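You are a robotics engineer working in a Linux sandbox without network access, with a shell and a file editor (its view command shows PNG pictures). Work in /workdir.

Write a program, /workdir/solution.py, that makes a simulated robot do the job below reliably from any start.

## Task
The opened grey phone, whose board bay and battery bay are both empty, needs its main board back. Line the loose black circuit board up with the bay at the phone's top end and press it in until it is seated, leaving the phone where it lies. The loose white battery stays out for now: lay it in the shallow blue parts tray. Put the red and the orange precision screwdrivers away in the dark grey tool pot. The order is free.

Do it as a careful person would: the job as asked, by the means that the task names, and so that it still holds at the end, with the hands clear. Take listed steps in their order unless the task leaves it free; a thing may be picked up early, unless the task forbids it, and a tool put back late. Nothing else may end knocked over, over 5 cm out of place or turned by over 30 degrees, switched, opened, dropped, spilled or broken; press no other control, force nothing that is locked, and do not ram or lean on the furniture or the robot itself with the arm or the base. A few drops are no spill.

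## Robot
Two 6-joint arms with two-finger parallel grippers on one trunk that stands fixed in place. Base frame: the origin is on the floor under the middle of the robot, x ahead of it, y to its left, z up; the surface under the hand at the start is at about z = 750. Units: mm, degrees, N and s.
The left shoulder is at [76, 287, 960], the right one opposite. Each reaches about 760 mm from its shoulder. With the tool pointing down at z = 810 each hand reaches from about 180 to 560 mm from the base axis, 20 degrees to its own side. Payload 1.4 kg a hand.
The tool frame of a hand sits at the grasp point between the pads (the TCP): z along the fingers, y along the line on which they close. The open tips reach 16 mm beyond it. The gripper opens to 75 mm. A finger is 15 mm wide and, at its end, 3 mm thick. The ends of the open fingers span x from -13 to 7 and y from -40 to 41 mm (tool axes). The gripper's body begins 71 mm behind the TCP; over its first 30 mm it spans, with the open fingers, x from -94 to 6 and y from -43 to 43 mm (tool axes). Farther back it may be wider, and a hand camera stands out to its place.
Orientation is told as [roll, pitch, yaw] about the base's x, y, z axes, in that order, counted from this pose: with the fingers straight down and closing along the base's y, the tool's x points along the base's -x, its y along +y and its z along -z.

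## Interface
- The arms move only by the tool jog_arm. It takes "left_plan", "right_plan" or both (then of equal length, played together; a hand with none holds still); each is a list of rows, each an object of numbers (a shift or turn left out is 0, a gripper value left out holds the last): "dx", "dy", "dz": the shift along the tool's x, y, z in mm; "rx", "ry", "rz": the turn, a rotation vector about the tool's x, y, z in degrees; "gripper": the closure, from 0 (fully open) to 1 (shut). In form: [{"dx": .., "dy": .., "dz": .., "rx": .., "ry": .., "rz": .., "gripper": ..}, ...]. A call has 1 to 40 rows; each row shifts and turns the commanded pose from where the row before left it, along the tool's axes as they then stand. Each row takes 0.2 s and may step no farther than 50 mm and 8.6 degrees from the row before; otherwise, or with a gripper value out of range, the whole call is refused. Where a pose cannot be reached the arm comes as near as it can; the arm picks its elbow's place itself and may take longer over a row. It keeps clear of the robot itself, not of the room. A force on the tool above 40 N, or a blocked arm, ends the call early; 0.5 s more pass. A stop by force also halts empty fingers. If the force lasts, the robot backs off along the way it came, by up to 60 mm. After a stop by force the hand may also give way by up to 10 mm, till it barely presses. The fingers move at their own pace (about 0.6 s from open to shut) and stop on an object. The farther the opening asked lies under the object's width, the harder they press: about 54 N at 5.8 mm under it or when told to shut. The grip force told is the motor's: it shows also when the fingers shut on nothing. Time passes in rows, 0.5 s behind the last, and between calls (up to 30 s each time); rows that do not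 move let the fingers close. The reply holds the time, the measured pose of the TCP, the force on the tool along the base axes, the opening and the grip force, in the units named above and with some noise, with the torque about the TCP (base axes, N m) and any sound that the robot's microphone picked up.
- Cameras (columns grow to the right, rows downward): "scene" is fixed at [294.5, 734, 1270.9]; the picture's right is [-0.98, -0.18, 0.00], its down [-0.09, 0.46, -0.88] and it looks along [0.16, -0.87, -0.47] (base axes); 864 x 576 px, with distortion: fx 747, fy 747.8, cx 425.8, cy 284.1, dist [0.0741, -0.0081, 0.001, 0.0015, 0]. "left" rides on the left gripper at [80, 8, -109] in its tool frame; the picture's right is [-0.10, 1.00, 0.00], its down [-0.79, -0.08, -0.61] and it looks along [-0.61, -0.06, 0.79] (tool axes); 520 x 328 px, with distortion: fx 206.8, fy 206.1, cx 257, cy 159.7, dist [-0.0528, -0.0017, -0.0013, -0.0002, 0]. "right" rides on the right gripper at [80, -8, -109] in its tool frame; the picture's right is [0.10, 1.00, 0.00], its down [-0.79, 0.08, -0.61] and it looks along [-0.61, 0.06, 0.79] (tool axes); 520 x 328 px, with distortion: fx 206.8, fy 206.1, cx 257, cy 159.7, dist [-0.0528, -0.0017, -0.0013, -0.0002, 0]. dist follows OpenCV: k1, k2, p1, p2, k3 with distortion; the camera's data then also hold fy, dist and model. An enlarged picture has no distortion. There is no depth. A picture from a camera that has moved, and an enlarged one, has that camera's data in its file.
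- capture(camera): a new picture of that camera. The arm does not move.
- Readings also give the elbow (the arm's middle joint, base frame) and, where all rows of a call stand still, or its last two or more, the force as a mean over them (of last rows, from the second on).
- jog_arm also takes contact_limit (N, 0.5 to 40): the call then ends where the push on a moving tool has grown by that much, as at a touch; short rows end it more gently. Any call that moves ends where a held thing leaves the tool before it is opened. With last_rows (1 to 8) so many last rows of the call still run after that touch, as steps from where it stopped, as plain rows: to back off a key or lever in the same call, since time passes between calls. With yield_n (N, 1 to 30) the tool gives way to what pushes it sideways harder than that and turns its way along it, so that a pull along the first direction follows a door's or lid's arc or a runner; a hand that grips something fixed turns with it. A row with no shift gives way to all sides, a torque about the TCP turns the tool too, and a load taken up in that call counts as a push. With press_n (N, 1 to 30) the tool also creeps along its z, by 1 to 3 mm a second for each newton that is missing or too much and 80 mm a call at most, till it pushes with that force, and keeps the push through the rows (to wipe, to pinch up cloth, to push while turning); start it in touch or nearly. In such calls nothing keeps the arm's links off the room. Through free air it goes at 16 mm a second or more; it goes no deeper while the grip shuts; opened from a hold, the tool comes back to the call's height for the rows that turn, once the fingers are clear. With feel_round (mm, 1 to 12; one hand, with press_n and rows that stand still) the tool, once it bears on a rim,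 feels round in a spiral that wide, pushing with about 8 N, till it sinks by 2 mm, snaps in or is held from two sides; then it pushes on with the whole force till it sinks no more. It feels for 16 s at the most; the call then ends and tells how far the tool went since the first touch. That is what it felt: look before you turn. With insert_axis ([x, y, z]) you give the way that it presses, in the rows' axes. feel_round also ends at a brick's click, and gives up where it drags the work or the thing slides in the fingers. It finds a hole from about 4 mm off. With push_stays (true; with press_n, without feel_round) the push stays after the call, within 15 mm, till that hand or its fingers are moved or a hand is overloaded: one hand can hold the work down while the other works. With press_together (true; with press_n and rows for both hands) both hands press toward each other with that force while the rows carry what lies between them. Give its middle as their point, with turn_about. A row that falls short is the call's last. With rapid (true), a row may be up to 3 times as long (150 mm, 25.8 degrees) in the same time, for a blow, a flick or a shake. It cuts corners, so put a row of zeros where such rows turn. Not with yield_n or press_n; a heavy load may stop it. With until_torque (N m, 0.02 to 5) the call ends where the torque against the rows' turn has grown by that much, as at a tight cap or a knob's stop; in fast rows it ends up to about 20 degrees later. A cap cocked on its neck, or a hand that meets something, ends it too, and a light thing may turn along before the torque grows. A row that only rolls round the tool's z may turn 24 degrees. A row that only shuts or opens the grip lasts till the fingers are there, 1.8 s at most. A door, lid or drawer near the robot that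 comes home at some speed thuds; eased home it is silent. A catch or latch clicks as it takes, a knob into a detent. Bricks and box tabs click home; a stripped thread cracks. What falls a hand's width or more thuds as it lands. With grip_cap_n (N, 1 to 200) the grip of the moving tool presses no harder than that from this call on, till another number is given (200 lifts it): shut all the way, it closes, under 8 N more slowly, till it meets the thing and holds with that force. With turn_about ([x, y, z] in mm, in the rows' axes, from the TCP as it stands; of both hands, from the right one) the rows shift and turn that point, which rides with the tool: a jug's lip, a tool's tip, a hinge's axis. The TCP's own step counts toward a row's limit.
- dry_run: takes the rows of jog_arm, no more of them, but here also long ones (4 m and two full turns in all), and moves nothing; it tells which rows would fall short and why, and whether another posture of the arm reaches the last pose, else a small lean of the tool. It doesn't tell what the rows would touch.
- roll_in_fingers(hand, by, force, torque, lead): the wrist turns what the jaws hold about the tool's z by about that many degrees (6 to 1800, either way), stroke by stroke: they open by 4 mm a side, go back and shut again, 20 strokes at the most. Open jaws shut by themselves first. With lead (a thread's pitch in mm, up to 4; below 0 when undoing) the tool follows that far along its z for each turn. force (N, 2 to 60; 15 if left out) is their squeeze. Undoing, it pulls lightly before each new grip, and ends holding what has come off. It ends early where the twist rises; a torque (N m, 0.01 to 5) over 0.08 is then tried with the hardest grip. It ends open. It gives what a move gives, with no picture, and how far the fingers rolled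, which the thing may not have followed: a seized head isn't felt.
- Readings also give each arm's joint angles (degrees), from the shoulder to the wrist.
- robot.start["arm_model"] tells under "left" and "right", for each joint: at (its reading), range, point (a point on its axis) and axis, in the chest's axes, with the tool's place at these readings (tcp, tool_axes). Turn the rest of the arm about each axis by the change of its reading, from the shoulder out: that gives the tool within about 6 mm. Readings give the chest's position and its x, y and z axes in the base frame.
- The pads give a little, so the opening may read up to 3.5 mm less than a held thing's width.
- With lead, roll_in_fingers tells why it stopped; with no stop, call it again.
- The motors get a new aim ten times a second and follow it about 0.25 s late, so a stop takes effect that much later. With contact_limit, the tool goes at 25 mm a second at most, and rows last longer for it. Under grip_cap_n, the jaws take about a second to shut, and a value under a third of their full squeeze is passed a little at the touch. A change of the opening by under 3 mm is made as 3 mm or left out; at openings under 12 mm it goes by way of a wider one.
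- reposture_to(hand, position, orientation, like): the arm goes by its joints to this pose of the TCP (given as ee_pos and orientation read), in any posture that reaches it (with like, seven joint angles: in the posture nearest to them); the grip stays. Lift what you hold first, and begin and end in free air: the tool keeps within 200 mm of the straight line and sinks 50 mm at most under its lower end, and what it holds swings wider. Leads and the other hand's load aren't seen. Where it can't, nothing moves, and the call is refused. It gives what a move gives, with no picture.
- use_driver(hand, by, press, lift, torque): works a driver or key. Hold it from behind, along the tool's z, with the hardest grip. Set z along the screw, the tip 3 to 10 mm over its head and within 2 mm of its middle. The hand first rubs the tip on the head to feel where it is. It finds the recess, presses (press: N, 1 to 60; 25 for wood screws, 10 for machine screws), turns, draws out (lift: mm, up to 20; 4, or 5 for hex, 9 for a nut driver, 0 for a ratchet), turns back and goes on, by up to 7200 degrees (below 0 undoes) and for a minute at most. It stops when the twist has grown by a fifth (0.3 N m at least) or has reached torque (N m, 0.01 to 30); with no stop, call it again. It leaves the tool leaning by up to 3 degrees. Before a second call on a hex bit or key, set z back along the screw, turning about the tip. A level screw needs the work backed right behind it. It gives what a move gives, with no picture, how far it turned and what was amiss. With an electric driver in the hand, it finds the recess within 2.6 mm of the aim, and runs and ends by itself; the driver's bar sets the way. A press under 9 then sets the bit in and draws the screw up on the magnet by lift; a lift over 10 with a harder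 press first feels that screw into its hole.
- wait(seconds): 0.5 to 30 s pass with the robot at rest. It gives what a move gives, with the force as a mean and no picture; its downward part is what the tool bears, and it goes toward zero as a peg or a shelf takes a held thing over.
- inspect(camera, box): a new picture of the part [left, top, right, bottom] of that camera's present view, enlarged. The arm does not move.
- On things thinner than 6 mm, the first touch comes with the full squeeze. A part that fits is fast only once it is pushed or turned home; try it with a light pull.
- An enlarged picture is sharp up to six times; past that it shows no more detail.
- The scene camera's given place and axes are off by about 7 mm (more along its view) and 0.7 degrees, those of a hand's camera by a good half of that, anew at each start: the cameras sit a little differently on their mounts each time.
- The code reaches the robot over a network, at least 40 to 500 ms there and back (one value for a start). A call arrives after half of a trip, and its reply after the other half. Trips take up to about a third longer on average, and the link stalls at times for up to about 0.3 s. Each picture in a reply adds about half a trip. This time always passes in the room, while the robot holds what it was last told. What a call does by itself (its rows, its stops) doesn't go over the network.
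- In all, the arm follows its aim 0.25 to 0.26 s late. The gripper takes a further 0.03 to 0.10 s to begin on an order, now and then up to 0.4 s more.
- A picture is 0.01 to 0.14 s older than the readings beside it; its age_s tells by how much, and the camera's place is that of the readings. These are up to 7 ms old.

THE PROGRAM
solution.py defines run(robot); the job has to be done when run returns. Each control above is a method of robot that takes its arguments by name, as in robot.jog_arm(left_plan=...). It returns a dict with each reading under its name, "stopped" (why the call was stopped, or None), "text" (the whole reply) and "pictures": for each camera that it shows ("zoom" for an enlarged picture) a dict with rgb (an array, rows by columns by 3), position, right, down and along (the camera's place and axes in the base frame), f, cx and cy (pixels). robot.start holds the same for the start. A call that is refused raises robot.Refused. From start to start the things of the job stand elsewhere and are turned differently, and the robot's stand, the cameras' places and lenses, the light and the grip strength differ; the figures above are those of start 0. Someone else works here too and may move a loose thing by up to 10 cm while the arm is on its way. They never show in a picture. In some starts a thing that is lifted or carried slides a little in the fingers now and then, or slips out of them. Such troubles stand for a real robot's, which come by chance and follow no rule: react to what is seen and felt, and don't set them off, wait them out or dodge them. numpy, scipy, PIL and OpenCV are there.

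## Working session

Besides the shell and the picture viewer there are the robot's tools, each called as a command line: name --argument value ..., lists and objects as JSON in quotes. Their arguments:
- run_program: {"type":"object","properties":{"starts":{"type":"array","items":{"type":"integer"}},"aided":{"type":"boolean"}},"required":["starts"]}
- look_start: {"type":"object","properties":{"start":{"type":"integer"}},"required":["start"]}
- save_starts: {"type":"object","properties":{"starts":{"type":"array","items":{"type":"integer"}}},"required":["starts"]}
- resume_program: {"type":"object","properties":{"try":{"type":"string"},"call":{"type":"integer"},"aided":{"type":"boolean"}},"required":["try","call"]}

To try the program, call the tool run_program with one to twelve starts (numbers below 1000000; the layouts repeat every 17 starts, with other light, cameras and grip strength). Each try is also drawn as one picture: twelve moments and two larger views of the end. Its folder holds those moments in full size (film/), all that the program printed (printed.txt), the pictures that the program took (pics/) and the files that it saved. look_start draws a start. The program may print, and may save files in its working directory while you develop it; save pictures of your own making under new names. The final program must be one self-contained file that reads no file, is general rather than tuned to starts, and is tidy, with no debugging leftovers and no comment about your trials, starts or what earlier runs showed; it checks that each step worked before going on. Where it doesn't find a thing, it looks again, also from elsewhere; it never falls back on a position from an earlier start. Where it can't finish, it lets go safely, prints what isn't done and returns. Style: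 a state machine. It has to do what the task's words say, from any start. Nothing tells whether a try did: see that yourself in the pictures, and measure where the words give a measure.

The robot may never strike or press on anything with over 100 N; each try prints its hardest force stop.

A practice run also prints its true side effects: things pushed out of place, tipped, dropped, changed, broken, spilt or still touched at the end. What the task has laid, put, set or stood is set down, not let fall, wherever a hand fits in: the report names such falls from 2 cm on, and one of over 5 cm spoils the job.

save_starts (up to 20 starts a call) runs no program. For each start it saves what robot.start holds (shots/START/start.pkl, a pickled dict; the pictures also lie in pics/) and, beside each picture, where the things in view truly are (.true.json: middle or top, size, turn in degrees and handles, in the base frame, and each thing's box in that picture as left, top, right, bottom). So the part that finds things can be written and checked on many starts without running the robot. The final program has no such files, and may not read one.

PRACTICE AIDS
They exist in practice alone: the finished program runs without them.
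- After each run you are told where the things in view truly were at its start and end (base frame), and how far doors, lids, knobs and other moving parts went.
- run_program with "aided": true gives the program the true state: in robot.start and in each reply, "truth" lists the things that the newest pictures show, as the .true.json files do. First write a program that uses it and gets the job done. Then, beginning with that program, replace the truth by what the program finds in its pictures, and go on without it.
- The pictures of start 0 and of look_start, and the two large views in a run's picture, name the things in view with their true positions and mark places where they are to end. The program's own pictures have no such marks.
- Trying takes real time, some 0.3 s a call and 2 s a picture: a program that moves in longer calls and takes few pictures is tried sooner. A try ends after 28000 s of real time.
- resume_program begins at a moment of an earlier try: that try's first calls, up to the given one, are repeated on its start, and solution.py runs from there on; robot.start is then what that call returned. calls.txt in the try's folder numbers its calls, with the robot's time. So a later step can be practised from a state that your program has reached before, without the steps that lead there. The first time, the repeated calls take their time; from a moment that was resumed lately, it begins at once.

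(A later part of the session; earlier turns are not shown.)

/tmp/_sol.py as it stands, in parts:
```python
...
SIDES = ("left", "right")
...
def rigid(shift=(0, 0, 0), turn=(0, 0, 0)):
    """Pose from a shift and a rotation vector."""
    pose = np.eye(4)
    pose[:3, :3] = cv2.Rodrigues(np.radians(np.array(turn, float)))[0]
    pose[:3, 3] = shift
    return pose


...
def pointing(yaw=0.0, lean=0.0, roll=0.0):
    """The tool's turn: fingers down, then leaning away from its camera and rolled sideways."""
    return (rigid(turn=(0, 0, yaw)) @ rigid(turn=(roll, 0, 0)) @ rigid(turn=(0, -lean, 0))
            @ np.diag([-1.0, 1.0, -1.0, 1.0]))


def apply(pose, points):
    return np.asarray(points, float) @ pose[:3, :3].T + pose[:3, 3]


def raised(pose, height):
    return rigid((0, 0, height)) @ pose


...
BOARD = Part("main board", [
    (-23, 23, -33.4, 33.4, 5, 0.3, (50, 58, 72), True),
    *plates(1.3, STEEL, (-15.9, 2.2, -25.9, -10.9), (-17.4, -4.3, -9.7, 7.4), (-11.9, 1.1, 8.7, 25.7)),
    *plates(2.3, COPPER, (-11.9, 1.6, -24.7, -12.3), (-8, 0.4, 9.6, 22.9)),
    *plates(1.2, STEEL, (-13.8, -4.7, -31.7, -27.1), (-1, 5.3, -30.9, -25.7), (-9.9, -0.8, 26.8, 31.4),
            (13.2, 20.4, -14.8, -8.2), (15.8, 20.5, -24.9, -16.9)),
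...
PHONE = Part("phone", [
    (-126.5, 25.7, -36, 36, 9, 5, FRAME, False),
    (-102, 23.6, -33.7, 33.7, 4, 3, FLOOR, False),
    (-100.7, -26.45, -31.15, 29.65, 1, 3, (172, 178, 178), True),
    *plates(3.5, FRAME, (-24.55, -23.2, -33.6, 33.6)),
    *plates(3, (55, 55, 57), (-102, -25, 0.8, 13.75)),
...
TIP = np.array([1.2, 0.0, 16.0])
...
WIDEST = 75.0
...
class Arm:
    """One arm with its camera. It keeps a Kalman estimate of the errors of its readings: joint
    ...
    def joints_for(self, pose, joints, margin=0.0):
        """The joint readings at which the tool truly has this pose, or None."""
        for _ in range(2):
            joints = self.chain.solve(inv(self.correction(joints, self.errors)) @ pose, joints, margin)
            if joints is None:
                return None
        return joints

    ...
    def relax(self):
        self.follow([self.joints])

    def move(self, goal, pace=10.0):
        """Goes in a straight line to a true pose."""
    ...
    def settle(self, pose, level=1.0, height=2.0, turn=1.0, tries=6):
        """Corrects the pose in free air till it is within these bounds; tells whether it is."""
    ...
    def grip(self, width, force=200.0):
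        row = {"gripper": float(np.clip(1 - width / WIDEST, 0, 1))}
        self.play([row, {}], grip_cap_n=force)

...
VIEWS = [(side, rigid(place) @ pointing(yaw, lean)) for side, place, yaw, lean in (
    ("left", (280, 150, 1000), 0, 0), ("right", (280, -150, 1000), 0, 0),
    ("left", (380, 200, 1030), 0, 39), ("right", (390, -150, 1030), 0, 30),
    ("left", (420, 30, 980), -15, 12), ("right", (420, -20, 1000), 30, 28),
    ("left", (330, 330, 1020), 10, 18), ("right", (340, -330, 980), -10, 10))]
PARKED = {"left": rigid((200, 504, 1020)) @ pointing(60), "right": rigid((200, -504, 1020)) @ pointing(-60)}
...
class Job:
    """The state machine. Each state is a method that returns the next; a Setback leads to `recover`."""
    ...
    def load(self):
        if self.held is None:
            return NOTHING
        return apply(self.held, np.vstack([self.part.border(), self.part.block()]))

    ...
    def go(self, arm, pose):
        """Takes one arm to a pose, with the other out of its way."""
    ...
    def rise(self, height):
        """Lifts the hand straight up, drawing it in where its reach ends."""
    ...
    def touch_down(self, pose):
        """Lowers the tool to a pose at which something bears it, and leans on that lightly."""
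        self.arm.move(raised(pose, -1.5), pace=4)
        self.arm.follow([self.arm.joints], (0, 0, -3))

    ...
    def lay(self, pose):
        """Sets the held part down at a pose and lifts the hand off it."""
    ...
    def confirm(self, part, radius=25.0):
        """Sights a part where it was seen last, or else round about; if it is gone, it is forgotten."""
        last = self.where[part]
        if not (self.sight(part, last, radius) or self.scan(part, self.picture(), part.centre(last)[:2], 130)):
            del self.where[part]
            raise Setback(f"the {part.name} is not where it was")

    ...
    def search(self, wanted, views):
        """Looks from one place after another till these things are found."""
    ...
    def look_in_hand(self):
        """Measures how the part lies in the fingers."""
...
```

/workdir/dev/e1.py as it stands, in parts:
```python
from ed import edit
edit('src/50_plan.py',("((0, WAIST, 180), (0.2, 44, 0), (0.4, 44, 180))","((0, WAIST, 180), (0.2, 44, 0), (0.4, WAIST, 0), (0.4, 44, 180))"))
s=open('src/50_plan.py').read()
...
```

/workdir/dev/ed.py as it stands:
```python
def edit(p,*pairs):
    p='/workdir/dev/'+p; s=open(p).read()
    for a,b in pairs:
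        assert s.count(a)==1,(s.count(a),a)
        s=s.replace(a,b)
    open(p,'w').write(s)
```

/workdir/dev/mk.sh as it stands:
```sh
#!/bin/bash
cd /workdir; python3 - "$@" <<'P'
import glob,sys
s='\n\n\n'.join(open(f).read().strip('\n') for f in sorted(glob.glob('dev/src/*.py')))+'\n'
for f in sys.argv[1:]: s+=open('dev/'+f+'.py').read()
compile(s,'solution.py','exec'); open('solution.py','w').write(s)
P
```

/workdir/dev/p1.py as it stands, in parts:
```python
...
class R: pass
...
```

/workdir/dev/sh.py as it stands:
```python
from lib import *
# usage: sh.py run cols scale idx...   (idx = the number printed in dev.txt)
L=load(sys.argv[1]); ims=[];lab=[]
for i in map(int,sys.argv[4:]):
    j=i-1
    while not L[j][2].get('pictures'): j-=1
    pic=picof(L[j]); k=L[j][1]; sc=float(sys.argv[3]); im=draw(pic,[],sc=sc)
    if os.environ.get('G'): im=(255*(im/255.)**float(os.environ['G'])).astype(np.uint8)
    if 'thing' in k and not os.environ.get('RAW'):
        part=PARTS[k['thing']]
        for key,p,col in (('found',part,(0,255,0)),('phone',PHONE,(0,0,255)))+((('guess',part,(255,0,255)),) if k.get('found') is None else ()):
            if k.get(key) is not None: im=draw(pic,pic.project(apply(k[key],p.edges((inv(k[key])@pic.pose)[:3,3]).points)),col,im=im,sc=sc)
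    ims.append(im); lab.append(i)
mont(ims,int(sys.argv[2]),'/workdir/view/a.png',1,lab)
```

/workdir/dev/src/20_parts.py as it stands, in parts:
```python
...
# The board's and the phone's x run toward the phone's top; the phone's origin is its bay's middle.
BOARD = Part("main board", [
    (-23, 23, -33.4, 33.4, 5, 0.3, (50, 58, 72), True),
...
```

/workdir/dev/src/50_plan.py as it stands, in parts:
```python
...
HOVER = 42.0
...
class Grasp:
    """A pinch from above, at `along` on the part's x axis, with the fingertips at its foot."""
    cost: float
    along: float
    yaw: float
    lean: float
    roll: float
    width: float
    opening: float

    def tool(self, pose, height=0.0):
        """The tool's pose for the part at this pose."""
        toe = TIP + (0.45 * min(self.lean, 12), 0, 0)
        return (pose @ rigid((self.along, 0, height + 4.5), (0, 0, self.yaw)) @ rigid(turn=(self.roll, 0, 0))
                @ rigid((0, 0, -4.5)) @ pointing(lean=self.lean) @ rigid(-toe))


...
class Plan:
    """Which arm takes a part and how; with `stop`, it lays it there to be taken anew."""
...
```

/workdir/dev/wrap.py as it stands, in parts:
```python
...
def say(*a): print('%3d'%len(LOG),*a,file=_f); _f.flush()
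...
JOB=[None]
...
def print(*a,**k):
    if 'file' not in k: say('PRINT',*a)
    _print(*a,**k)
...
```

```bash
cd /workdir; for s in 48 49 50 55 62; do echo == $s; awk '/LOCATE red/{exit} /INJECT/{p=1} p' runs/020_start$s/dev.txt | grep -v "wide\|bottle\|touch\|plan\|LOCATE\|CHECK_BAY" | sed 's/sup [0-9.]* sh [0-9.]*//g; s/array//; s/main board/B/' | cut -c1-140 | head -34; done
```

```text
== 48
 38 PRINT INJECT ('far', ([  7.1, -29.4,   0. ])) B
 39 PRINT line_up: injected
 39 RECOVER B
 41   release [332.2 -61.4 789.7 | -0.4 -19.4 -4.6] 0.0
 46   sight l B OK m 0.68  [333.8 -59.4 758.4 | -0.6 -0.4 -3.9]err [-4.2 -0.3] true [338, -59, 758] y-95 t0
 46 APPROACH B
 46 FETCH B
 46   drag [ 56.8 -19.2   0. ] [334.7 -58.5 775.9 | 0.0 0.0 41.3]
 49   sight r B OK m 0.70  [339.2 -57.8 757.3 | 0.5 0.1 -4.9]err [1.2 1.2] true [338, -59, 758] y-95 t0
 72   sight r B OK m 0.64  [361.8 -67.4 757.0 | 2.7 15.0 -15.2]err [ 1.1 -0.5] true [361, -67, 758] y-105 t15
 72 APPROACH B
 72 FETCH B
 72   drag [ 44.3 -40.4   0. ] [363.1 -66.8 774.5 | 0.0 0.0 37.6]
 74   sight r B OK m 0.60  [361.6 -65.3 757.3 | 2.5 14.8 -15.1]err [1.  1.5] true [361, -67, 758] y-105 t15
 97   sight r B OK m 0.64  [371.3 -70.6 754.9 | 2.4 10.4 -14.9]err [1.5 0.3] true [370, -71, 756] y-104 t11
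 97 APPROACH B
 97 FETCH B
 97   drag [ 27.5 -12.    0. ] [372.5 -70.0 772.4 | 0.0 0.0 36.4]
 99   sight r B OK m 0.65  [370.7 -69.5 755.5 | 1.9 10.2 -14.7]err [1.  1.5] true [370, -71, 756] y-104 t11
124   sight r B OK m 0.65  [374.2 -73.6 754.7 | 2.0 9.8 -14.2]err [ 1.4 -0.7] true [373, -73, 756] y-104 t10
124 APPROACH B
124 FETCH B
124   drag [ 27.4 -12.3   0. ] [375.4 -73.0 772.2 | 0.0 0.0 35.8]
126   sight r B OK m 0.65  [373.7 -71.5 755.1 | 1.7 9.3 -13.9]err [0.9 1.4] true [373, -73, 756] y-104 t10
152   sight r B OK m 0.71  [380.1 -75.0 750.0 | 0.0 0.0 -13.7]err [4.1 1. ] true [376, -76, 756] y-103 t9
152 APPROACH B
155   sight r B OK m 0.65  [381.4 -74.6 751.5 | 1.0 8.0 -13.7]err [5.6 1.4] true [376, -76, 756] y-103 t9
155 TAKE B
157   sight r B OK m 0.68  [378.7 -74.9 751.1 | 0.8 8.7 -13.7]err [2.9 1.1] true [376, -76, 756] y-103 t9
165   hand True m 0.71  w 64.3 [-0.8 0.0 3.0 | -0.1 -0.3 0.6] err [2.6 1.2] true [377, -75, 785] y-103 t9
165 LINE_UP B
167   sight r phone OK m 0.42  [336.9 -28.5 750.0 | 0.0 0.0 -0.9]err [1.5 4.3] true [285, -32, 753] y-90 t0
169   bay [0.9 -0.7 24.9 | -0.1 -0.0 0.1]  ph  (([ 1.,  0., 23.]), 0.0, 0, [773.0, 778.0])
175   bay [0.4 0.7 9.4 | 0.0 -0.0 0.1]  ph  (([0., 1., 7.]), 0.0, 0, [758.0, 763.0])
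== 49
 39 PRINT INJECT ('far', ([  6. , -44.5,   0. ])) B
 40 PRINT line_up: injected
 40 RECOVER B
 42   release [291.9 -77.8 790.0 | -0.5 -6.8 1.0] 0.3
 47   sight l B OK m 0.71  [290.7 -79.0 757.5 | 6.6 0.4 1.0]err [ 0.7 -4.2] true [290, -75, 757] y-89 t8
 47 APPROACH B
 47 FETCH B
 47   drag [59.9  3.9  0. ] [291.5 -78.3 775.0 | 0.0 0.0 43.8]
 50   sight r B OK m 0.69  [283.4 -65.0 757.4 | 11.0 1.5 -1.1]err [-6.5  9.7] true [290, -75, 757] y-89 t8
 72   sight r B OK m 0.53  [310.0 -90.8 750.0 | 0.0 0.0 -3.4]err [-12.  -14.8] true [322, -76, 757] y-91 t8
 72 APPROACH B
 75   sight r B OK m 0.68  [321.2 -92.6 750.0 | 0.0 0.0 -5.8]err [ -0.8 -16.6] true [322, -76, 757] y-91 t8
 75 TAKE B
 77   sight r B OK m 0.68  [317.7 -102.1 750.0 | 0.0 0.0 -3.4]err [ -4.3 -26.1] true [322, -76, 757] y-91 t8
 83   hand True m 0.70  w 64.0 [-2.1 0.3 1.5 | 1.6 0.3 -0.7] err [ -5.4 -23.5] true [319, -83, 785] y-92 t7
 83 LINE_UP B
 85   sight r phone OK m 0.37  [299.0 -54.0 750.0 | 0.0 0.0 3.6]err [ -6.3 -22.2] true [255, -35, 753] y-87 t0
 87   bay [2.3 2.0 25.5 | 0.2 -0.8 -0.1]  ph  (([-3.,  5., 30.]), 2.0, 6, [777.0, 788.0])
 99   bay [-0.1 0.9 9.1 | 0.1 -0.3 -0.0]  ph  (([-3.,  3., 14.]), 2.0, 6, [761.0, 773.0])
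101   bay [-0.2 -0.2 8.5 | 0.1 -0.0 -0.1]  ph  (([-4.,  3., 14.]), 2.0, 6, [761.0, 773.0])
101   release [303.3 -53.6 773.4 | -1.6 -6.6 4.4] 64.0
105   bay [0.5 -2.3 -0.4 | -4.7 1.1 0.4]  ph  (([-4.,  3.,  4.]), 2.0, 1, [754.0, 760.0])
105 NUDGE B
126   bay [-1.9 2.0 -1.2 | -5.3 2.8 1.6]  ph  (([-3.,  4.,  3.]), 2.0, 3, [753.0, 760.0])
126 NUDGE B
141   bay [-2.6 1.3 -3.0 | -5.2 3.4 1.3]  ph  (([-3.,  4.,  3.]), 2.0, 3, [753.0, 760.0])
141 NUDGE B
157   bay [-2.7 0.7 4.6 | -3.8 3.8 2.0]  ph  (([-3.,  4.,  3.]), 2.0, 3, [753.0, 760.0])
157 NUDGE B
176   bay [2.0 -1.5 4.9 | -4.3 0.6 1.6]  ph  (([0., 3., 3.]), 1.0, 0, [754.0, 759.0])
176 NUDGE B
191   bay [0.4 -0.5 5.7 | -3.5 -1.7 0.4]  ph  (([0., 3., 3.]), 1.0, 0, [754.0, 759.0])
191 PRESS B
199    !! ['heard: snap'] [0.1, 1.4, 17.1]
== 50
 50 PRINT INJECT ('high', ([11.3,  1.3,  0. ])) B
 51 PRINT line_up: injected
 51 RECOVER B
 53   release [344.2 19.7 787.0 | 0.2 -0.2 -4.1] 0.0
 58   sight l B OK m 0.61  [340.0 18.0 756.8 | -0.6 -3.9 -3.7]err [-4.1 -2. ] true [344, 20, 757] y-93 t5
 58 APPROACH B
 61   sight l B OK m 0.45  [339.9 17.5 756.9 | 0.0 -4.2 -3.7]err [-4.3 -2.5] true [344, 20, 757] y-93 t5
 62   sight l phone OK m 0.43  [327.6 17.4 750.0 | 0.0 0.0 -0.3]err [-4.8 -2.3] true [282, 20, 753] y-90 t0
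 63   bay [12.1 0.1 6.8 | 0.3 -4.8 -3.4]  ph  (([12.,  0.,  4.]), -3.0, 5, [753.0, 761.0])
 63 NUDGE B
 89   bay [9.9 -0.5 6.2 | -0.2 -4.7 -3.8]  ph  (([10., -1.,  4.]), -4.0, 5, [753.0, 761.0])
 89 NUDGE B
114   bay [9.2 -0.7 6.0 | -0.3 -4.7 -3.9]  ph  (([ 9., -1.,  4.]), -4.0, 5, [753.0, 761.0])
114 NUDGE B
138   bay [8.1 -0.8 6.1 | -0.0 -4.6 -4.0]  ph  (([8., 0., 4.]), -4.0, 5, [753.0, 761.0])
138 NUDGE B
163   bay [7.0 -1.1 5.9 | -0.2 -4.5 -4.1]  ph  (([6., 0., 4.]), -4.0, 4, [753.0, 761.0])
163 NUDGE B
187   bay [2.6 -1.5 6.0 | -0.3 -4.6 -4.3]  ph  (([5., 0., 4.]), -4.0, 4, [753.0, 761.0])
187 NUDGE B
208   bay [6.0 -1.1 6.0 | -0.2 -4.3 -4.1]  ph  (([6., 0., 4.]), -4.0, 4, [753.0, 761.0])
208 FETCH B
208   drag [59.6 -7.2  0. ] [326.2 16.0 773.5 | 0.0 0.0 -46.8]
210   sight l B OK m 0.49  [326.2 18.3 755.5 | -0.2 -4.0 -4.0]err [-2.9 -0.7] true [329, 19, 757] y-94 t4
232   sight l B NO m 0.37  [385.6  11.2 757. ]
234   sight l B NO m 0.34  [265.6  -2.8 751.5]
235   sight l B NO m 0.31  [445.6 -30.8 751.5]
236   sight l B OK m 0.39  [374.2 14.6 757.1 | -3.0 0.8 -3.9]err [-2.8  0.7] true [377, 14, 757] y-93 t4
236 APPROACH B
236 FETCH B
236   drag [23.7 18.4  0. ] [375.1 13.9 774.6 | 0.0 0.0 -42.3]
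238   sight l B OK m 0.46  [373.9 12.3 755.6 | -0.5 -4.1 -3.8]err [-3.2 -1.7] true [377, 14, 757] y-93 t4
264   sight l B NO m 0.32  [397.5  30.7 757.1]
266   sight l B NO m 0.33  [259.5   0.7 751.5]
== 55
 74 PRINT INJECT ('far', ([-32.3, -23.1,   0. ])) B
 75 PRINT line_up: injected
 75 RECOVER B
 77   release [435.9 -2.2 788.1 | 0.1 -24.4 8.2] 0.0
 82   sight l B OK m 0.61  [440.6 0.5 757.3 | -1.4 0.2 8.7]err [-5.4  0.5] true [446, 0, 758] y-82 t1
 82 APPROACH B
 82 FETCH B
 82   drag [-42.5 -79.3   0. ] [442.6 -1.1 775.9 | 0.0 -14.0 -38.2]
 84   sight l B OK m 0.57  [441.2 1.7 756.7 | -1.4 0.1 8.6]err [-4.8  1.7] true [446, 0, 758] y-82 t1
105   sight l B OK m 0.47  [436.5 -19.9 750.0 | 0.0 0.0 7.0]err [-0.5 -2.9] true [437, -17, 758] y-82 t9
105 APPROACH B
105 FETCH B
105   drag [-20.8 -87.6   0. ] [437.4 -19.2 767.5 | 0.0 0.0 36.6]
108   sight r B OK m 0.65  [447.6 -18.2 757.5 | 9.1 -0.7 4.7]err [10.6 -1.5] true [437, -17, 758] y-82 t9
129   sight r B OK m 0.43  [451.9 -26.5 756.2 | 8.6 -0.5 4.1]err [13.9 -3.7] true [438, -23, 757] y-83 t8
129 APPROACH B
129 FETCH B
129   drag [-51.8 -73.6   0. ] [453.9 -25.4 774.1 | 0.0 -7.0 34.9]
131   sight r B OK m 0.68  [448.5 -23.4 756.4 | 8.5 -0.8 4.2]err [10.5 -0.6] true [438, -23, 757] y-83 t8
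152   sight r B NO m 0.26  [396.8 -97.3 757.9]
154   sight r B OK m 0.53  [446.2 -35.6 755.2 | 7.6 -0.6 3.0]err [14.2 -4.8] true [432, -31, 756] y-84 t7
154 APPROACH B
154 FETCH B
154   drag [-34.9 -48.8   0. ] [447.2 -35.2 772.7 | 0.0 0.0 34.4]
156   sight r B OK m 0.71  [442.1 -32.7 755.6 | 6.9 -0.4 3.2]err [10.1 -1.9] true [432, -31, 756] y-84 t7
178   sight r B OK m 0.59  [443.3 -41.8 750.0 | 0.0 0.0 -0.7]err [14.3 -3.8] true [429, -38, 756] y-85 t6
178 APPROACH B
178 PRINT approach: a pose is out of reach
178 RECOVER B
182   sight r B OK m 0.71  [442.4 -40.7 751.9 | 6.2 -0.0 2.4]err [13.4 -2.9] true [429, -38, 756] y-85 t6
182 APPROACH B
182 FETCH B
182   drag [-35.2 -48.6   0. ] [443.4 -40.2 769.4 | 0.0 0.0 34.1]
184   sight r B OK m 0.69  [439.5 -39.0 751.3 | 5.8 -0.2 2.6]err [10.5 -1.2] true [429, -38, 756] y-85 t6
== 62
 58 PRINT INJECT offset [-4.5  2.7  2. ] -3.728688280912216
 58   release [390.6 76.5 778.3 | -0.0 -6.7 -3.6] 64.2
 62   bay [-4.1 3.6 6.8 | 0.3 -0.1 -4.0]  ph  (([-5.,  4.,  5.]), -4.0, 1, [755.0, 761.0])
 62 NUDGE B
 84   bay [-3.4 3.5 6.6 | 1.0 0.6 -3.8]  ph  (([-5.,  4.,  5.]), -4.0, 1, [755.0, 761.0])
 84 NUDGE B
107   bay [-4.3 3.5 6.7 | 0.9 0.7 -3.8]  ph  (([-5.,  4.,  5.]), -4.0, 1, [755.0, 761.0])
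107 NUDGE B
132   bay [-4.2 3.4 6.8 | 0.8 0.7 -3.8]  ph  (([-5.,  3.,  5.]), -4.0, 1, [755.0, 761.0])
132 NUDGE B
157   bay [-4.0 3.3 6.7 | 0.7 0.7 -3.8]  ph  (([-5.,  4.,  5.]), -4.0, 1, [755.0, 761.0])
157 NUDGE B
182   bay [-4.0 3.2 6.8 | 0.9 0.7 -3.8]  ph  (([-4.,  4.,  5.]), -4.0, 1, [755.0, 761.0])
182 NUDGE B
204   bay [-4.0 3.2 6.7 | 0.8 0.7 -3.7]  ph  (([-5.,  3.,  5.]), -4.0, 1, [755.0, 761.0])
204 FETCH B
204   drag [37.  82.1  0. ] [390.1 75.4 774.2 | 0.0 0.0 -34.2]
206   sight l B OK m 0.57  [389.8 75.7 755.8 | 0.3 0.5 -4.1]err [10.9  3.7] true [379, 72, 758] y-94 t1
228   sight l B OK m 0.63  [425.7 145.4 750.0 | 0.0 0.0 6.2]err [12.7  3.4] true [413, 142, 757] y-84 t4
228 APPROACH B
231   sight l B OK m 0.71  [425.3 146.2 750.0 | 0.0 0.0 5.3]err [12.3  4.2] true [413, 142, 757] y-84 t4
231 TAKE B
233   sight l B OK m 0.70  [424.6 144.6 750.0 | 0.0 0.0 4.7]err [11.6  2.6] true [413, 142, 757] y-84 t4
239   hand True m 0.71  w 64.2 [-2.1 0.3 2.9 | 3.3 0.5 0.3] err [11.5  4.3] true [412, 140, 788] y-85 t3
239 LINE_UP B
241   sight l phone OK m 0.49  [422.3 129.5 750.0 | 0.0 0.0 7.0]err [9.3 2.4] true [363, 121, 753] y-83 t0
243   bay [-2.5 -1.2 24.6 | -0.2 0.1 -0.5]  ph  (([-3.,  5., 23.]), -1.0, 0, [774.0, 778.0])
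255   bay [-1.0 0.8 10.9 | 0.1 0.2 -0.1]  ph  (([-2.,  7.,  9.]), 0.0, 0, [760.0, 764.0])
267   bay [-0.7 0.7 10.6 | 0.1 0.4 0.0]  ph  (([-2.,  7.,  9.]), 0.0, 0, [760.0, 764.0])
279   bay [-0.8 0.7 10.7 | 0.1 0.2 0.1]  ph  (([-2.,  7.,  9.]), 0.0, 0, [760.0, 764.0])
291   bay [-0.8 0.7 10.7 | 0.1 0.2 0.1]  ph  (([-2.,  7.,  9.]), 0.0, 0, [760.0, 764.0])
303   bay [-0.8 0.8 10.9 | 0.1 0.2 0.1]  ph  (([-2.,  7.,  9.]), 0.0, 0, [760.0, 764.0])
303   release [425.3 133.2 774.1 | -3.2 -0.1 7.0] 64.2
307   bay [0.8 -0.3 5.3 | 0.0 -0.3 -1.2]  ph  (([-1.,  7.,  3.]), -1.0, 0, [754.0, 759.0])
```

```bash
cd /workdir/dev; cat > /tmp/e.py <<'E'
import sys; sys.path.insert(0,'/workdir/dev')
from ed import edit
edit('src/50_plan.py',
('''    """A pinch from above, at `along` on the part's x axis, with the fingertips at its foot."""''',
 '''    """A pinch from above, with the fingertips round the point (along, across, up) of the part."""'''),
('''    opening: float

    def tool(self, pose, height=0.0):''','''    opening: float
    across: float = 0.0
    up: float = 0.0

    def tool(self, pose, height=0.0):'''),
('''        return (pose @ rigid((self.along, 0, height + 4.5), (0, 0, self.yaw)) @ rigid(turn=(self.roll, 0, 0))
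                @ rigid((0, 0, -4.5)) @ pointing(lean=self.lean) @ rigid(-toe))
''','''        pivot = pose @ rigid((self.along, self.across, self.up + height + 4.5), (0, 0, self.yaw))
        return pivot @ rigid(turn=(self.roll, 0, 0)) @ rigid((0, 0, -4.5)) @ pointing(lean=self.lean) @ rigid(-toe)
'''))
E
python3 /tmp/e.py; cat > blk.py <<'E'


# ---------------------------------------------------------------- DEV ONLY: camera block experiment
def _run(robot):
    job=Job(robot); JOB[0]=job; job.part=BOARD
    job.search((PHONE,BOARD),VIEWS[:2]); arm=job.arm=job.arms['left']
    g0=Grasp(0,0,0,0,0,64.5,75)
    job.go(arm,g0.tool(job.where[BOARD],HOVER)); job.confirm(BOARD,35)
    arm.move(g0.tool(job.where[BOARD],20)); job.confirm(BOARD,15)
    B=job.where[BOARD]; arm.grip(0)
    for x,y in ((0,50),(-10,0),(-5,-18),(12,-3),(12,17),(12,2.5),(0,-50)):
        t=Grasp(0,x,0,0,0,0,0,y).tool(B); arm.move(raised(t,10)); arm.settle(raised(t,9),tries=3); job.touch_down(t)
        say('PROBE',x,y,apply(inv(B)@arm.pose,TIP)); arm.relax(); arm.move(raised(t,14))
    for g in (Grasp(0,12.45,0,0,0,20,28,17.55,1),Grasp(0,12.45,270,0,0,11.5,19,17.55,1)):
        job.plan=Plan(arm,g); arm.grip(WIDEST); job.go(arm,g.tool(job.where[BOARD],25)); job.confirm(BOARD,15); B=job.where[BOARD]
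        arm.grip(g.opening); arm.settle(g.tool(B,8),level=0.7,tries=6); job.touch_down(g.tool(B))
        say('PROBE',apply(inv(B)@arm.pose,TIP))
        arm.grip(0,22); say('WIDTH',arm.width); job.held=inv(g.tool(np.eye(4)))
        try:
            job.rise(30); say('WIDTH',arm.width); job.look_in_hand(); job.lay(B)
        except Setback as e: say('PRINT',e); job.held=None; job.rise(20)
E
./mk.sh wrap blk
```

```text
(no output)
```

run_program --starts '[43]' --aided true

```text
start 43: the program ran to its end; ended at 115 s after 96 calls; force stops 0; side effects: none; picture: runs/021_start43/film.png
truly, at the start (base frame, mm): red precision screwdriver middle [299.0, 156.0, 754.0], turned -90.0 degrees; grey tool pot middle [502.0, 164.0, 790.0], turned 50.0 degrees; orange precision screwdriver middle [414.0, -121.0, 755.0], turned -8.0 degrees; white phone battery middle [430.0, -199.0, 752.0], turned 0.0 degrees; blue parts tray top [386.0, -320.0, 752.0], turned -26.0 degrees; opened grey phone middle [232.0, -80.0, 753.0], turned -90.0 degrees; blue bottle cap middle [538.0, 329.0, 1061.0], turned -50.0 degrees; loudspeaker module middle [168.0, -100.0, 754.0], turned -90.0 degrees; large water bottle middle [538.0, 329.0, 907.0], turned -50.0 degrees; blue parts tray middle [386.0, -320.0, 758.0], turned -23.0 degrees; black main board middle [419.0, 60.0, 752.0], turned -90.0 degrees; used tissue wad middle [596.0, -151.0, 753.0]; short side strap middle [522.0, -409.0, 757.0]; green main board middle [616.0, -250.0, 755.0], turned 112.0 degrees
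truly, at the end (base frame, mm): red precision screwdriver middle [299.0, 156.0, 754.0], turned -90.0 degrees; grey tool pot middle [502.0, 167.0, 790.0], turned 52.0 degrees; orange precision screwdriver middle [414.0, -121.0, 755.0], turned -8.0 degrees; white phone battery middle [430.0, -199.0, 752.0], turned 0.0 degrees; blue parts tray top [386.0, -320.0, 752.0], turned -26.0 degrees; opened grey phone middle [232.0, -80.0, 753.0], turned -90.0 degrees; black main board middle [417.0, 65.0, 752.0], turned -90.0 degrees; small black screwdriver middle [654.0, 93.0, 753.0], turned 58.0 degrees; blue pry stick middle [673.0, 65.0, 753.0], turned -120.0 degrees; clear tool bag middle [675.0, 69.0, 755.0]; large water bottle middle [538.0, 329.0, 907.0], turned -50.0 degrees; used tissue wad middle [596.0, -151.0, 753.0]; black back shell middle [704.0, -1.0, 754.0], turned -119.0 degrees; sim card tray middle [706.0, -5.0, 752.0], turned -30.0 degrees; masking tape scrap middle [707.0, -9.0, 753.0], its own corners [[712.0, 3.0, 753.0], [702.0, 3.0, 753.0], [701.0, -21.0, 753.0], [711.0, -21.0, 752.0]], 100% lying open; steel wristwatch middle [732.0, 112.0, 899.0], turned -62.0 degrees
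```

```bash
cd /workdir; grep -v "wide\|touch" runs/021_start43/dev.txt | cut -c1-170
```

```text
  4   fingers sup 0.81 sh 0.98 [-3.5 -2.4  6.9]
  6   sight l phone OK m 0.47 sup 0.90 sh 1.00 [288.9 -74.5 750.0 | 0.0 0.0 1.5]err [6.5 4.1] true [232, -80, 753] y-90 t0
  7   sight l main board OK m 0.68 sup 0.86 sh 0.79 [422.1 67.9 750.0 | 0.0 0.0 1.6]err [3.1 7.9] true [419, 60, 752] y-90 t0
  7   bottle None 
  9   sight l main board OK m 0.81 sup 0.95 sh 1.00 [422.6 68.1 750.0 | 0.0 0.0 1.7]err [3.6 8.1] true [419, 60, 752] y-90 t0
 11   sight l main board OK m 0.77 sup 0.94 sh 1.00 [422.9 69.1 750.0 | 0.0 0.0 1.6]err [3.9 9.1] true [419, 60, 752] y-90 t0
 16 PROBE 0 50 [ 1.5 49.2 -1.9]
 24 PROBE -10 0 [-10.8   1.1   1.1]
 30 PROBE -5 -18 [ -3.6 -18.3   1.4]
 36 PROBE 12 -3 [12.6 -5.6  1.1]
 44 PROBE 12 17 [ 9.9 17.1  2.5]
 50 PROBE 12 2.5 [15.4  0.7  1.2]
 55 PROBE 0 -50 [  2.1 -50.1  -1.4]
 60   sight l main board OK m 0.78 sup 0.96 sh 0.99 [424.1 69.6 750.0 | 0.0 0.0 1.5]err [5.1 9.6] true [419, 60, 752] y-90 t0
 69 PROBE [11.6 19.5  0.5]
 70 WIDTH 16.9
 71 WIDTH 16.9
 72   hand True m 0.64 sup 0.86 sh 0.94 w 16.9 [0.3 0.0 -1.4 | -0.2 0.1 -0.2] err [3.5 8.4] true [419, 61, 780] y-90 t0
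 76   release [435.3 88.8 768.0 | 0.3 -0.1 1.8] 16.8
 82   sight l main board OK m 0.64 sup 0.72 sh 1.00 [422.1 72.3 750.0 | 0.0 0.0 1.6]err [ 3.1 10.3] true [419, 62, 752] y-90 t0
 87 PROBE [14.1 16.8  1.8]
 88 WIDTH 8.4
 89 WIDTH 8.4
 90   hand False m 0.26 sup 0.57 sh 0.46 w 8.4 [0.0 0.0 0.0 | 0.0 0.0 0.0] err [5.  9.3] true [419, 62, 781] y-90 t0
 94   release [433.4 91.1 768.6 | -0.2 0.2 -88.2] 8.4
```

```bash
cd /workdir; f(){ grep -v "wide\|bottle\|touch\|LOCATE" | sed 's/array//; s/ screwdriver//; s/Grasp(cost=//' | cut -c1-150; }; echo == 49; awk '/INJECT.*battery/{p=1} p' runs/020_start49/dev.txt | f | head -24; echo == 50;  awk '/INJECT.*battery/{p=1} p' runs/020_start50/dev.txt | f | head -14; echo == 55; awk '/INJECT.*orange/{p=1} p' runs/020_start55/dev.txt | f | head -34; cd dev; cat > /tmp/v.py <<'E'
import sys; sys.path.insert(0,'/workdir/dev')
from p1 import *
r=R(); r.start=pickle.load(open('/workdir/shots/0/start.pkl','rb')); A={h:Arm(r,h) for h in SIDES}
for s,v in VIEWS+list(PARKED.items()): print(s,v[:3,3],A[s].joints_for(v,A[s].seed))
E
python3 /tmp/v.py
```

```text
== 49
360 PRINT INJECT ('rim', ([-10.3,  17.3,   0. ])) battery
361 PRINT lay_in_tray: injected
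361 RECOVER battery
363   release [303.4 -248.7 799.6 | 1.3 -2.3 -73.7] 0.0
368   sight r battery OK m 0.67 sup 0.99 sh 1.00 [302.2 -251.6 759.6 | -2.7 -4.3 -163.5]err [-10.7 -13.4] true [313, -238, 768] y-162 t0
368 APPROACH battery
371   sight r battery OK m 0.65 sup 0.92 sh 1.00 [302.0 -248.2 763.2 | -3.2 -3.1 -163.2]err [-10.9 -10. ] true [313, -238, 768] y-162 t0
372   sight r tray OK m 0.45 sup 0.74 sh 0.44 [234.6 -295.1 750.0 | 0.0 0.0 106.7]err [-66.4 -28.1] true [301, -267, 758] y-74 t0
372 CHECK_TRAY battery
374   sight r tray OK m 0.43 sup 0.74 sh 0.44 [234.7 -295.0 750.0 | 0.0 0.0 106.9]err [-66.3 -28. ] true [301, -267, 758] y-74 t0
375   sight r battery OK m 0.65 sup 0.92 sh 1.00 [301.9 -248.3 763.1 | -3.3 -3.0 -163.2]err [-11.  -10.1] true [313, -238, 768] y-162 t0
375 APPROACH battery
375 FETCH battery
375   drag [88.  18.8  0. ] [303.2 -247.9 783.1 | 0.0 0.0 12.1]
377   sight r battery OK m 0.52 sup 0.88 sh 1.00 [302.1 -250.4 762.8 | -2.4 -4.0 -163.6]err [-10.8 -12.2] true [313, -238, 768] y-162 t0
398   sight r battery NO m 0.65 sup 0.32 sh 1.00 [ 390.2 -231.4  766.8]
400   sight r battery OK m 0.63 sup 0.65 sh 1.00 [386.5 -233.0 750.0 | -0.0 -0.0 -162.7]err [-10.5 -14. ] true [397, -219, 768] y-162 t0
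400 APPROACH battery
400   plan ('right', 0.0, along=0, yaw=90, lean=0, roll=0, width=61.5, opening=75.0), 'None')
403   sight r battery OK m 0.60 sup 0.68 sh 1.00 [385.7 -232.8 750.0 | -0.0 -0.0 -163.4]err [-11.3 -13.8] true [397, -219, 768] y-162 t0
403 TAKE battery
405   sight r battery OK m 0.56 sup 0.64 sh 1.00 [386.1 -230.4 750.0 | -0.0 -0.0 -163.1]err [-10.9 -11.4] true [397, -219, 768] y-162 t0
414   hand True m 0.35 sup 0.69 sh 0.78 w 61.6 [-2.5 -1.7 1.7 | -3.7 1.8 0.7] err [ -9.1 -10.8] true [390, -221, 796] y-162 t1
414 LAY_IN_TRAY battery
== 50
489 PRINT INJECT ('rim', ([26.1,  1.7,  0. ])) battery
490 PRINT lay_in_tray: injected
490 RECOVER battery
492   release [331.9 -142.8 793.0 | 0.4 -1.7 43.6] 0.3
497   sight r battery OK m 0.61 sup 0.73 sh 1.00 [332.4 -142.3 764.4 | -1.1 -0.9 -46.6]err [ -8.6 -14.2] true [341, -128, 768] y-44 t0
497 APPROACH battery
500   sight r battery OK m 0.65 sup 0.69 sh 1.00 [331.3 -140.3 763.9 | -3.3 -9.1 -46.1]err [-10.2 -11.8] true [341, -128, 768] y-44 t0
501   sight r tray NO m 0.31 sup 0.56 sh 0.34 [ 304.6 -148.8  762. ]
503   sight r tray NO m 0.32 sup 0.58 sh 0.34 [ 276.6 -140.8  762. ]
504   sight r tray NO m 0.31 sup 0.00 sh 0.49 [ 460.6 -184.8  762. ]
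505   sight r tray NO m 0.28 sup 0.00 sh 0.31 [340.6   7.2 762. ]
505 PRINT approach: the tray is not where it was
505 RECOVER battery
509   sight r battery NO m 0.60 sup 0.49 sh 1.00 [ 330.8 -139.8  767.8]
== 55
475 PRINT INJECT look orange
476    !! ['heard: thud, thud'] [-1.8, 0.0, 0.3]
476 PRINT stand_in_pot: injected
476 RECOVER orange
478   release [609.0 335.9 949.0 | 0.3 -34.5 23.4] 0.0
481   sight l orange NO m 0.13 None [592.9 328.9 754.5]
483   sight l orange NO m 0.41 None [686.9 208.9 754.5]
484   sight l orange NO m 0.20 None [688.9 300.9 754.5]
485   sight l orange NO m 0.43 None [714.9 254.9 754.5]
485 PRINT recover: the orange is not where it was
489   sight l orange NO m 0.33 None [360.1  30.3 754.5]
490   sight l orange NO m 0.27 None [454.1  30.3 754.5]
491   sight l orange NO m 0.20 None [440.1 270.3 754.5]
496   sight r orange NO m 0.37 None [394.4  -1.4 754.5]
497   sight r orange NO m 0.20 None [ 396.4 -245.4  754.5]
498   sight r orange NO m 0.29 None [438.4 -35.4 754.5]
502   sight l orange OK m 0.35 None [475.8 62.0 756.0 | -0.0 -0.0 -90.5]err [   7.4 -256. ] true [468, 267, 754] y107 t88
502 APPROACH orange
502   plan ('left', 1.1, along=23.0, yaw=0, lean=7, roll=0, width=7.0, opening=26.0), '[424.4 207.5 750.0 | -0.0 -0.0 -90.5]')
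505   sight l orange NO m 0.35 None [475.4  11.  760.5]
507   sight l orange NO m 0.31 None [349.4  29.  754.5]
508   sight l orange NO m 0.31 None [473.4  33.  754.5]
509   sight l orange NO m 0.30 None [397.4   1.  754.5]
509 PRINT approach: the orange is not where it was
509 RECOVER orange
515   sight l orange NO m 0.32 None [363.9  23.5 754.5]
516   sight l orange NO m 0.20 None [435.9 269.5 754.5]
517   sight l orange NO m 0.27 None [449.9  33.5 754.5]
521   sight r orange NO m 0.38 None [395.1  -2.8 754.5]
522   sight r orange NO m 0.20 None [ 435.1 -236.8  754.5]
523   sight r orange NO m 0.29 None [433.1 -38.8 754.5]
527   sight l orange NO m 0.20 None [687.8 309.  754.5]
528   sight l orange OK m 0.36 None [476.0 62.0 756.0 | -0.0 -0.0 -90.7]err [   7.4 -256. ] true [468, 267, 754] y107 t88
528 APPROACH orange
left [ 280.  150. 1000.] [29.61  7.   92.62 80.39 90.   29.62]
right [ 280. -150. 1000.] [29.59  6.97 92.64 80.39 90.   29.59]
left [ 380.  200. 1030.] [ 21.85 -10.12 107.91  45.28 103.55  17.31]
right [ 390. -150. 1030.] [ 27.75   4.14  90.82  57.98 103.46  24.5 ]
left [420.  30. 980.] [36.48 43.67 43.18 81.97 94.37 21.06]
right [ 420.  -20. 1000.] [38.61 25.3  70.64 56.33 94.03  7.62]
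left [ 330.  330. 1020.] [ -6.2   -6.45 101.13  67.37  91.18   3.63]
right [ 340. -330.  980.] [ -6.32   2.38 101.26  66.38  90.64   3.63]
left [ 200.  504. 1020.] [-56.21   4.74  90.55  84.72  90.     3.8 ]
right [ 200. -504. 1020.] [-56.22   4.76  90.51  84.73  90.     3.78]
```

```bash
cd /workdir/dev; awk '$1>=485 && $1<=503' ../runs/020_start55/dev.txt | grep wide; awk '$1>528' ../runs/020_start55/dev.txt | grep "orange.*OK" | cut -c1-140 | head -12; python3 sh.py 020_start55 3 1 482 488 491 502 505 499
```

```text
488    wide orange screwdriver 0.20(360,30) 0.15(454,30) 0.15(440,270)
495    wide orange screwdriver 0.26(394,-1) 0.15(396,-245) 0.15(438,-35)
501    wide orange screwdriver 0.22(480,6) 0.17(684,306) 0.16(1040,380)
729   sight l orange screwdriver OK m 0.35 None [480.3 65.3 756.0 | -0.0 -0.0 -90.5]err [  11.9 -252.7] true [468, 267, 754] y107 t88
754   sight l orange screwdriver OK m 0.33 None [480.8 64.8 756.0 | -0.0 -0.0 -90.5]err [  12.4 -253.2] true [468, 267, 754] y107 t88
779   sight l orange screwdriver OK m 0.33 None [480.2 64.8 756.0 | -0.0 -0.0 -90.4]err [  11.8 -253.2] true [468, 267, 754] y107 t88
816   sight l orange screwdriver OK m 0.91 None [507.9 289.3 750.0 | -0.0 -0.0 -157.2]err [-7.1  2.5] true [468, 267, 754] y107 t88
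819   sight l orange screwdriver OK m 0.90 None [507.9 290.9 750.0 | -0.0 -0.0 -158.2]err [-7.4  4.9] true [468, 267, 754] y107 t88
822   sight l orange screwdriver OK m 0.91 None [507.4 290.4 750.0 | -0.0 -0.0 -158.2]err [-7.9  4.5] true [468, 267, 754] y107 t88
```

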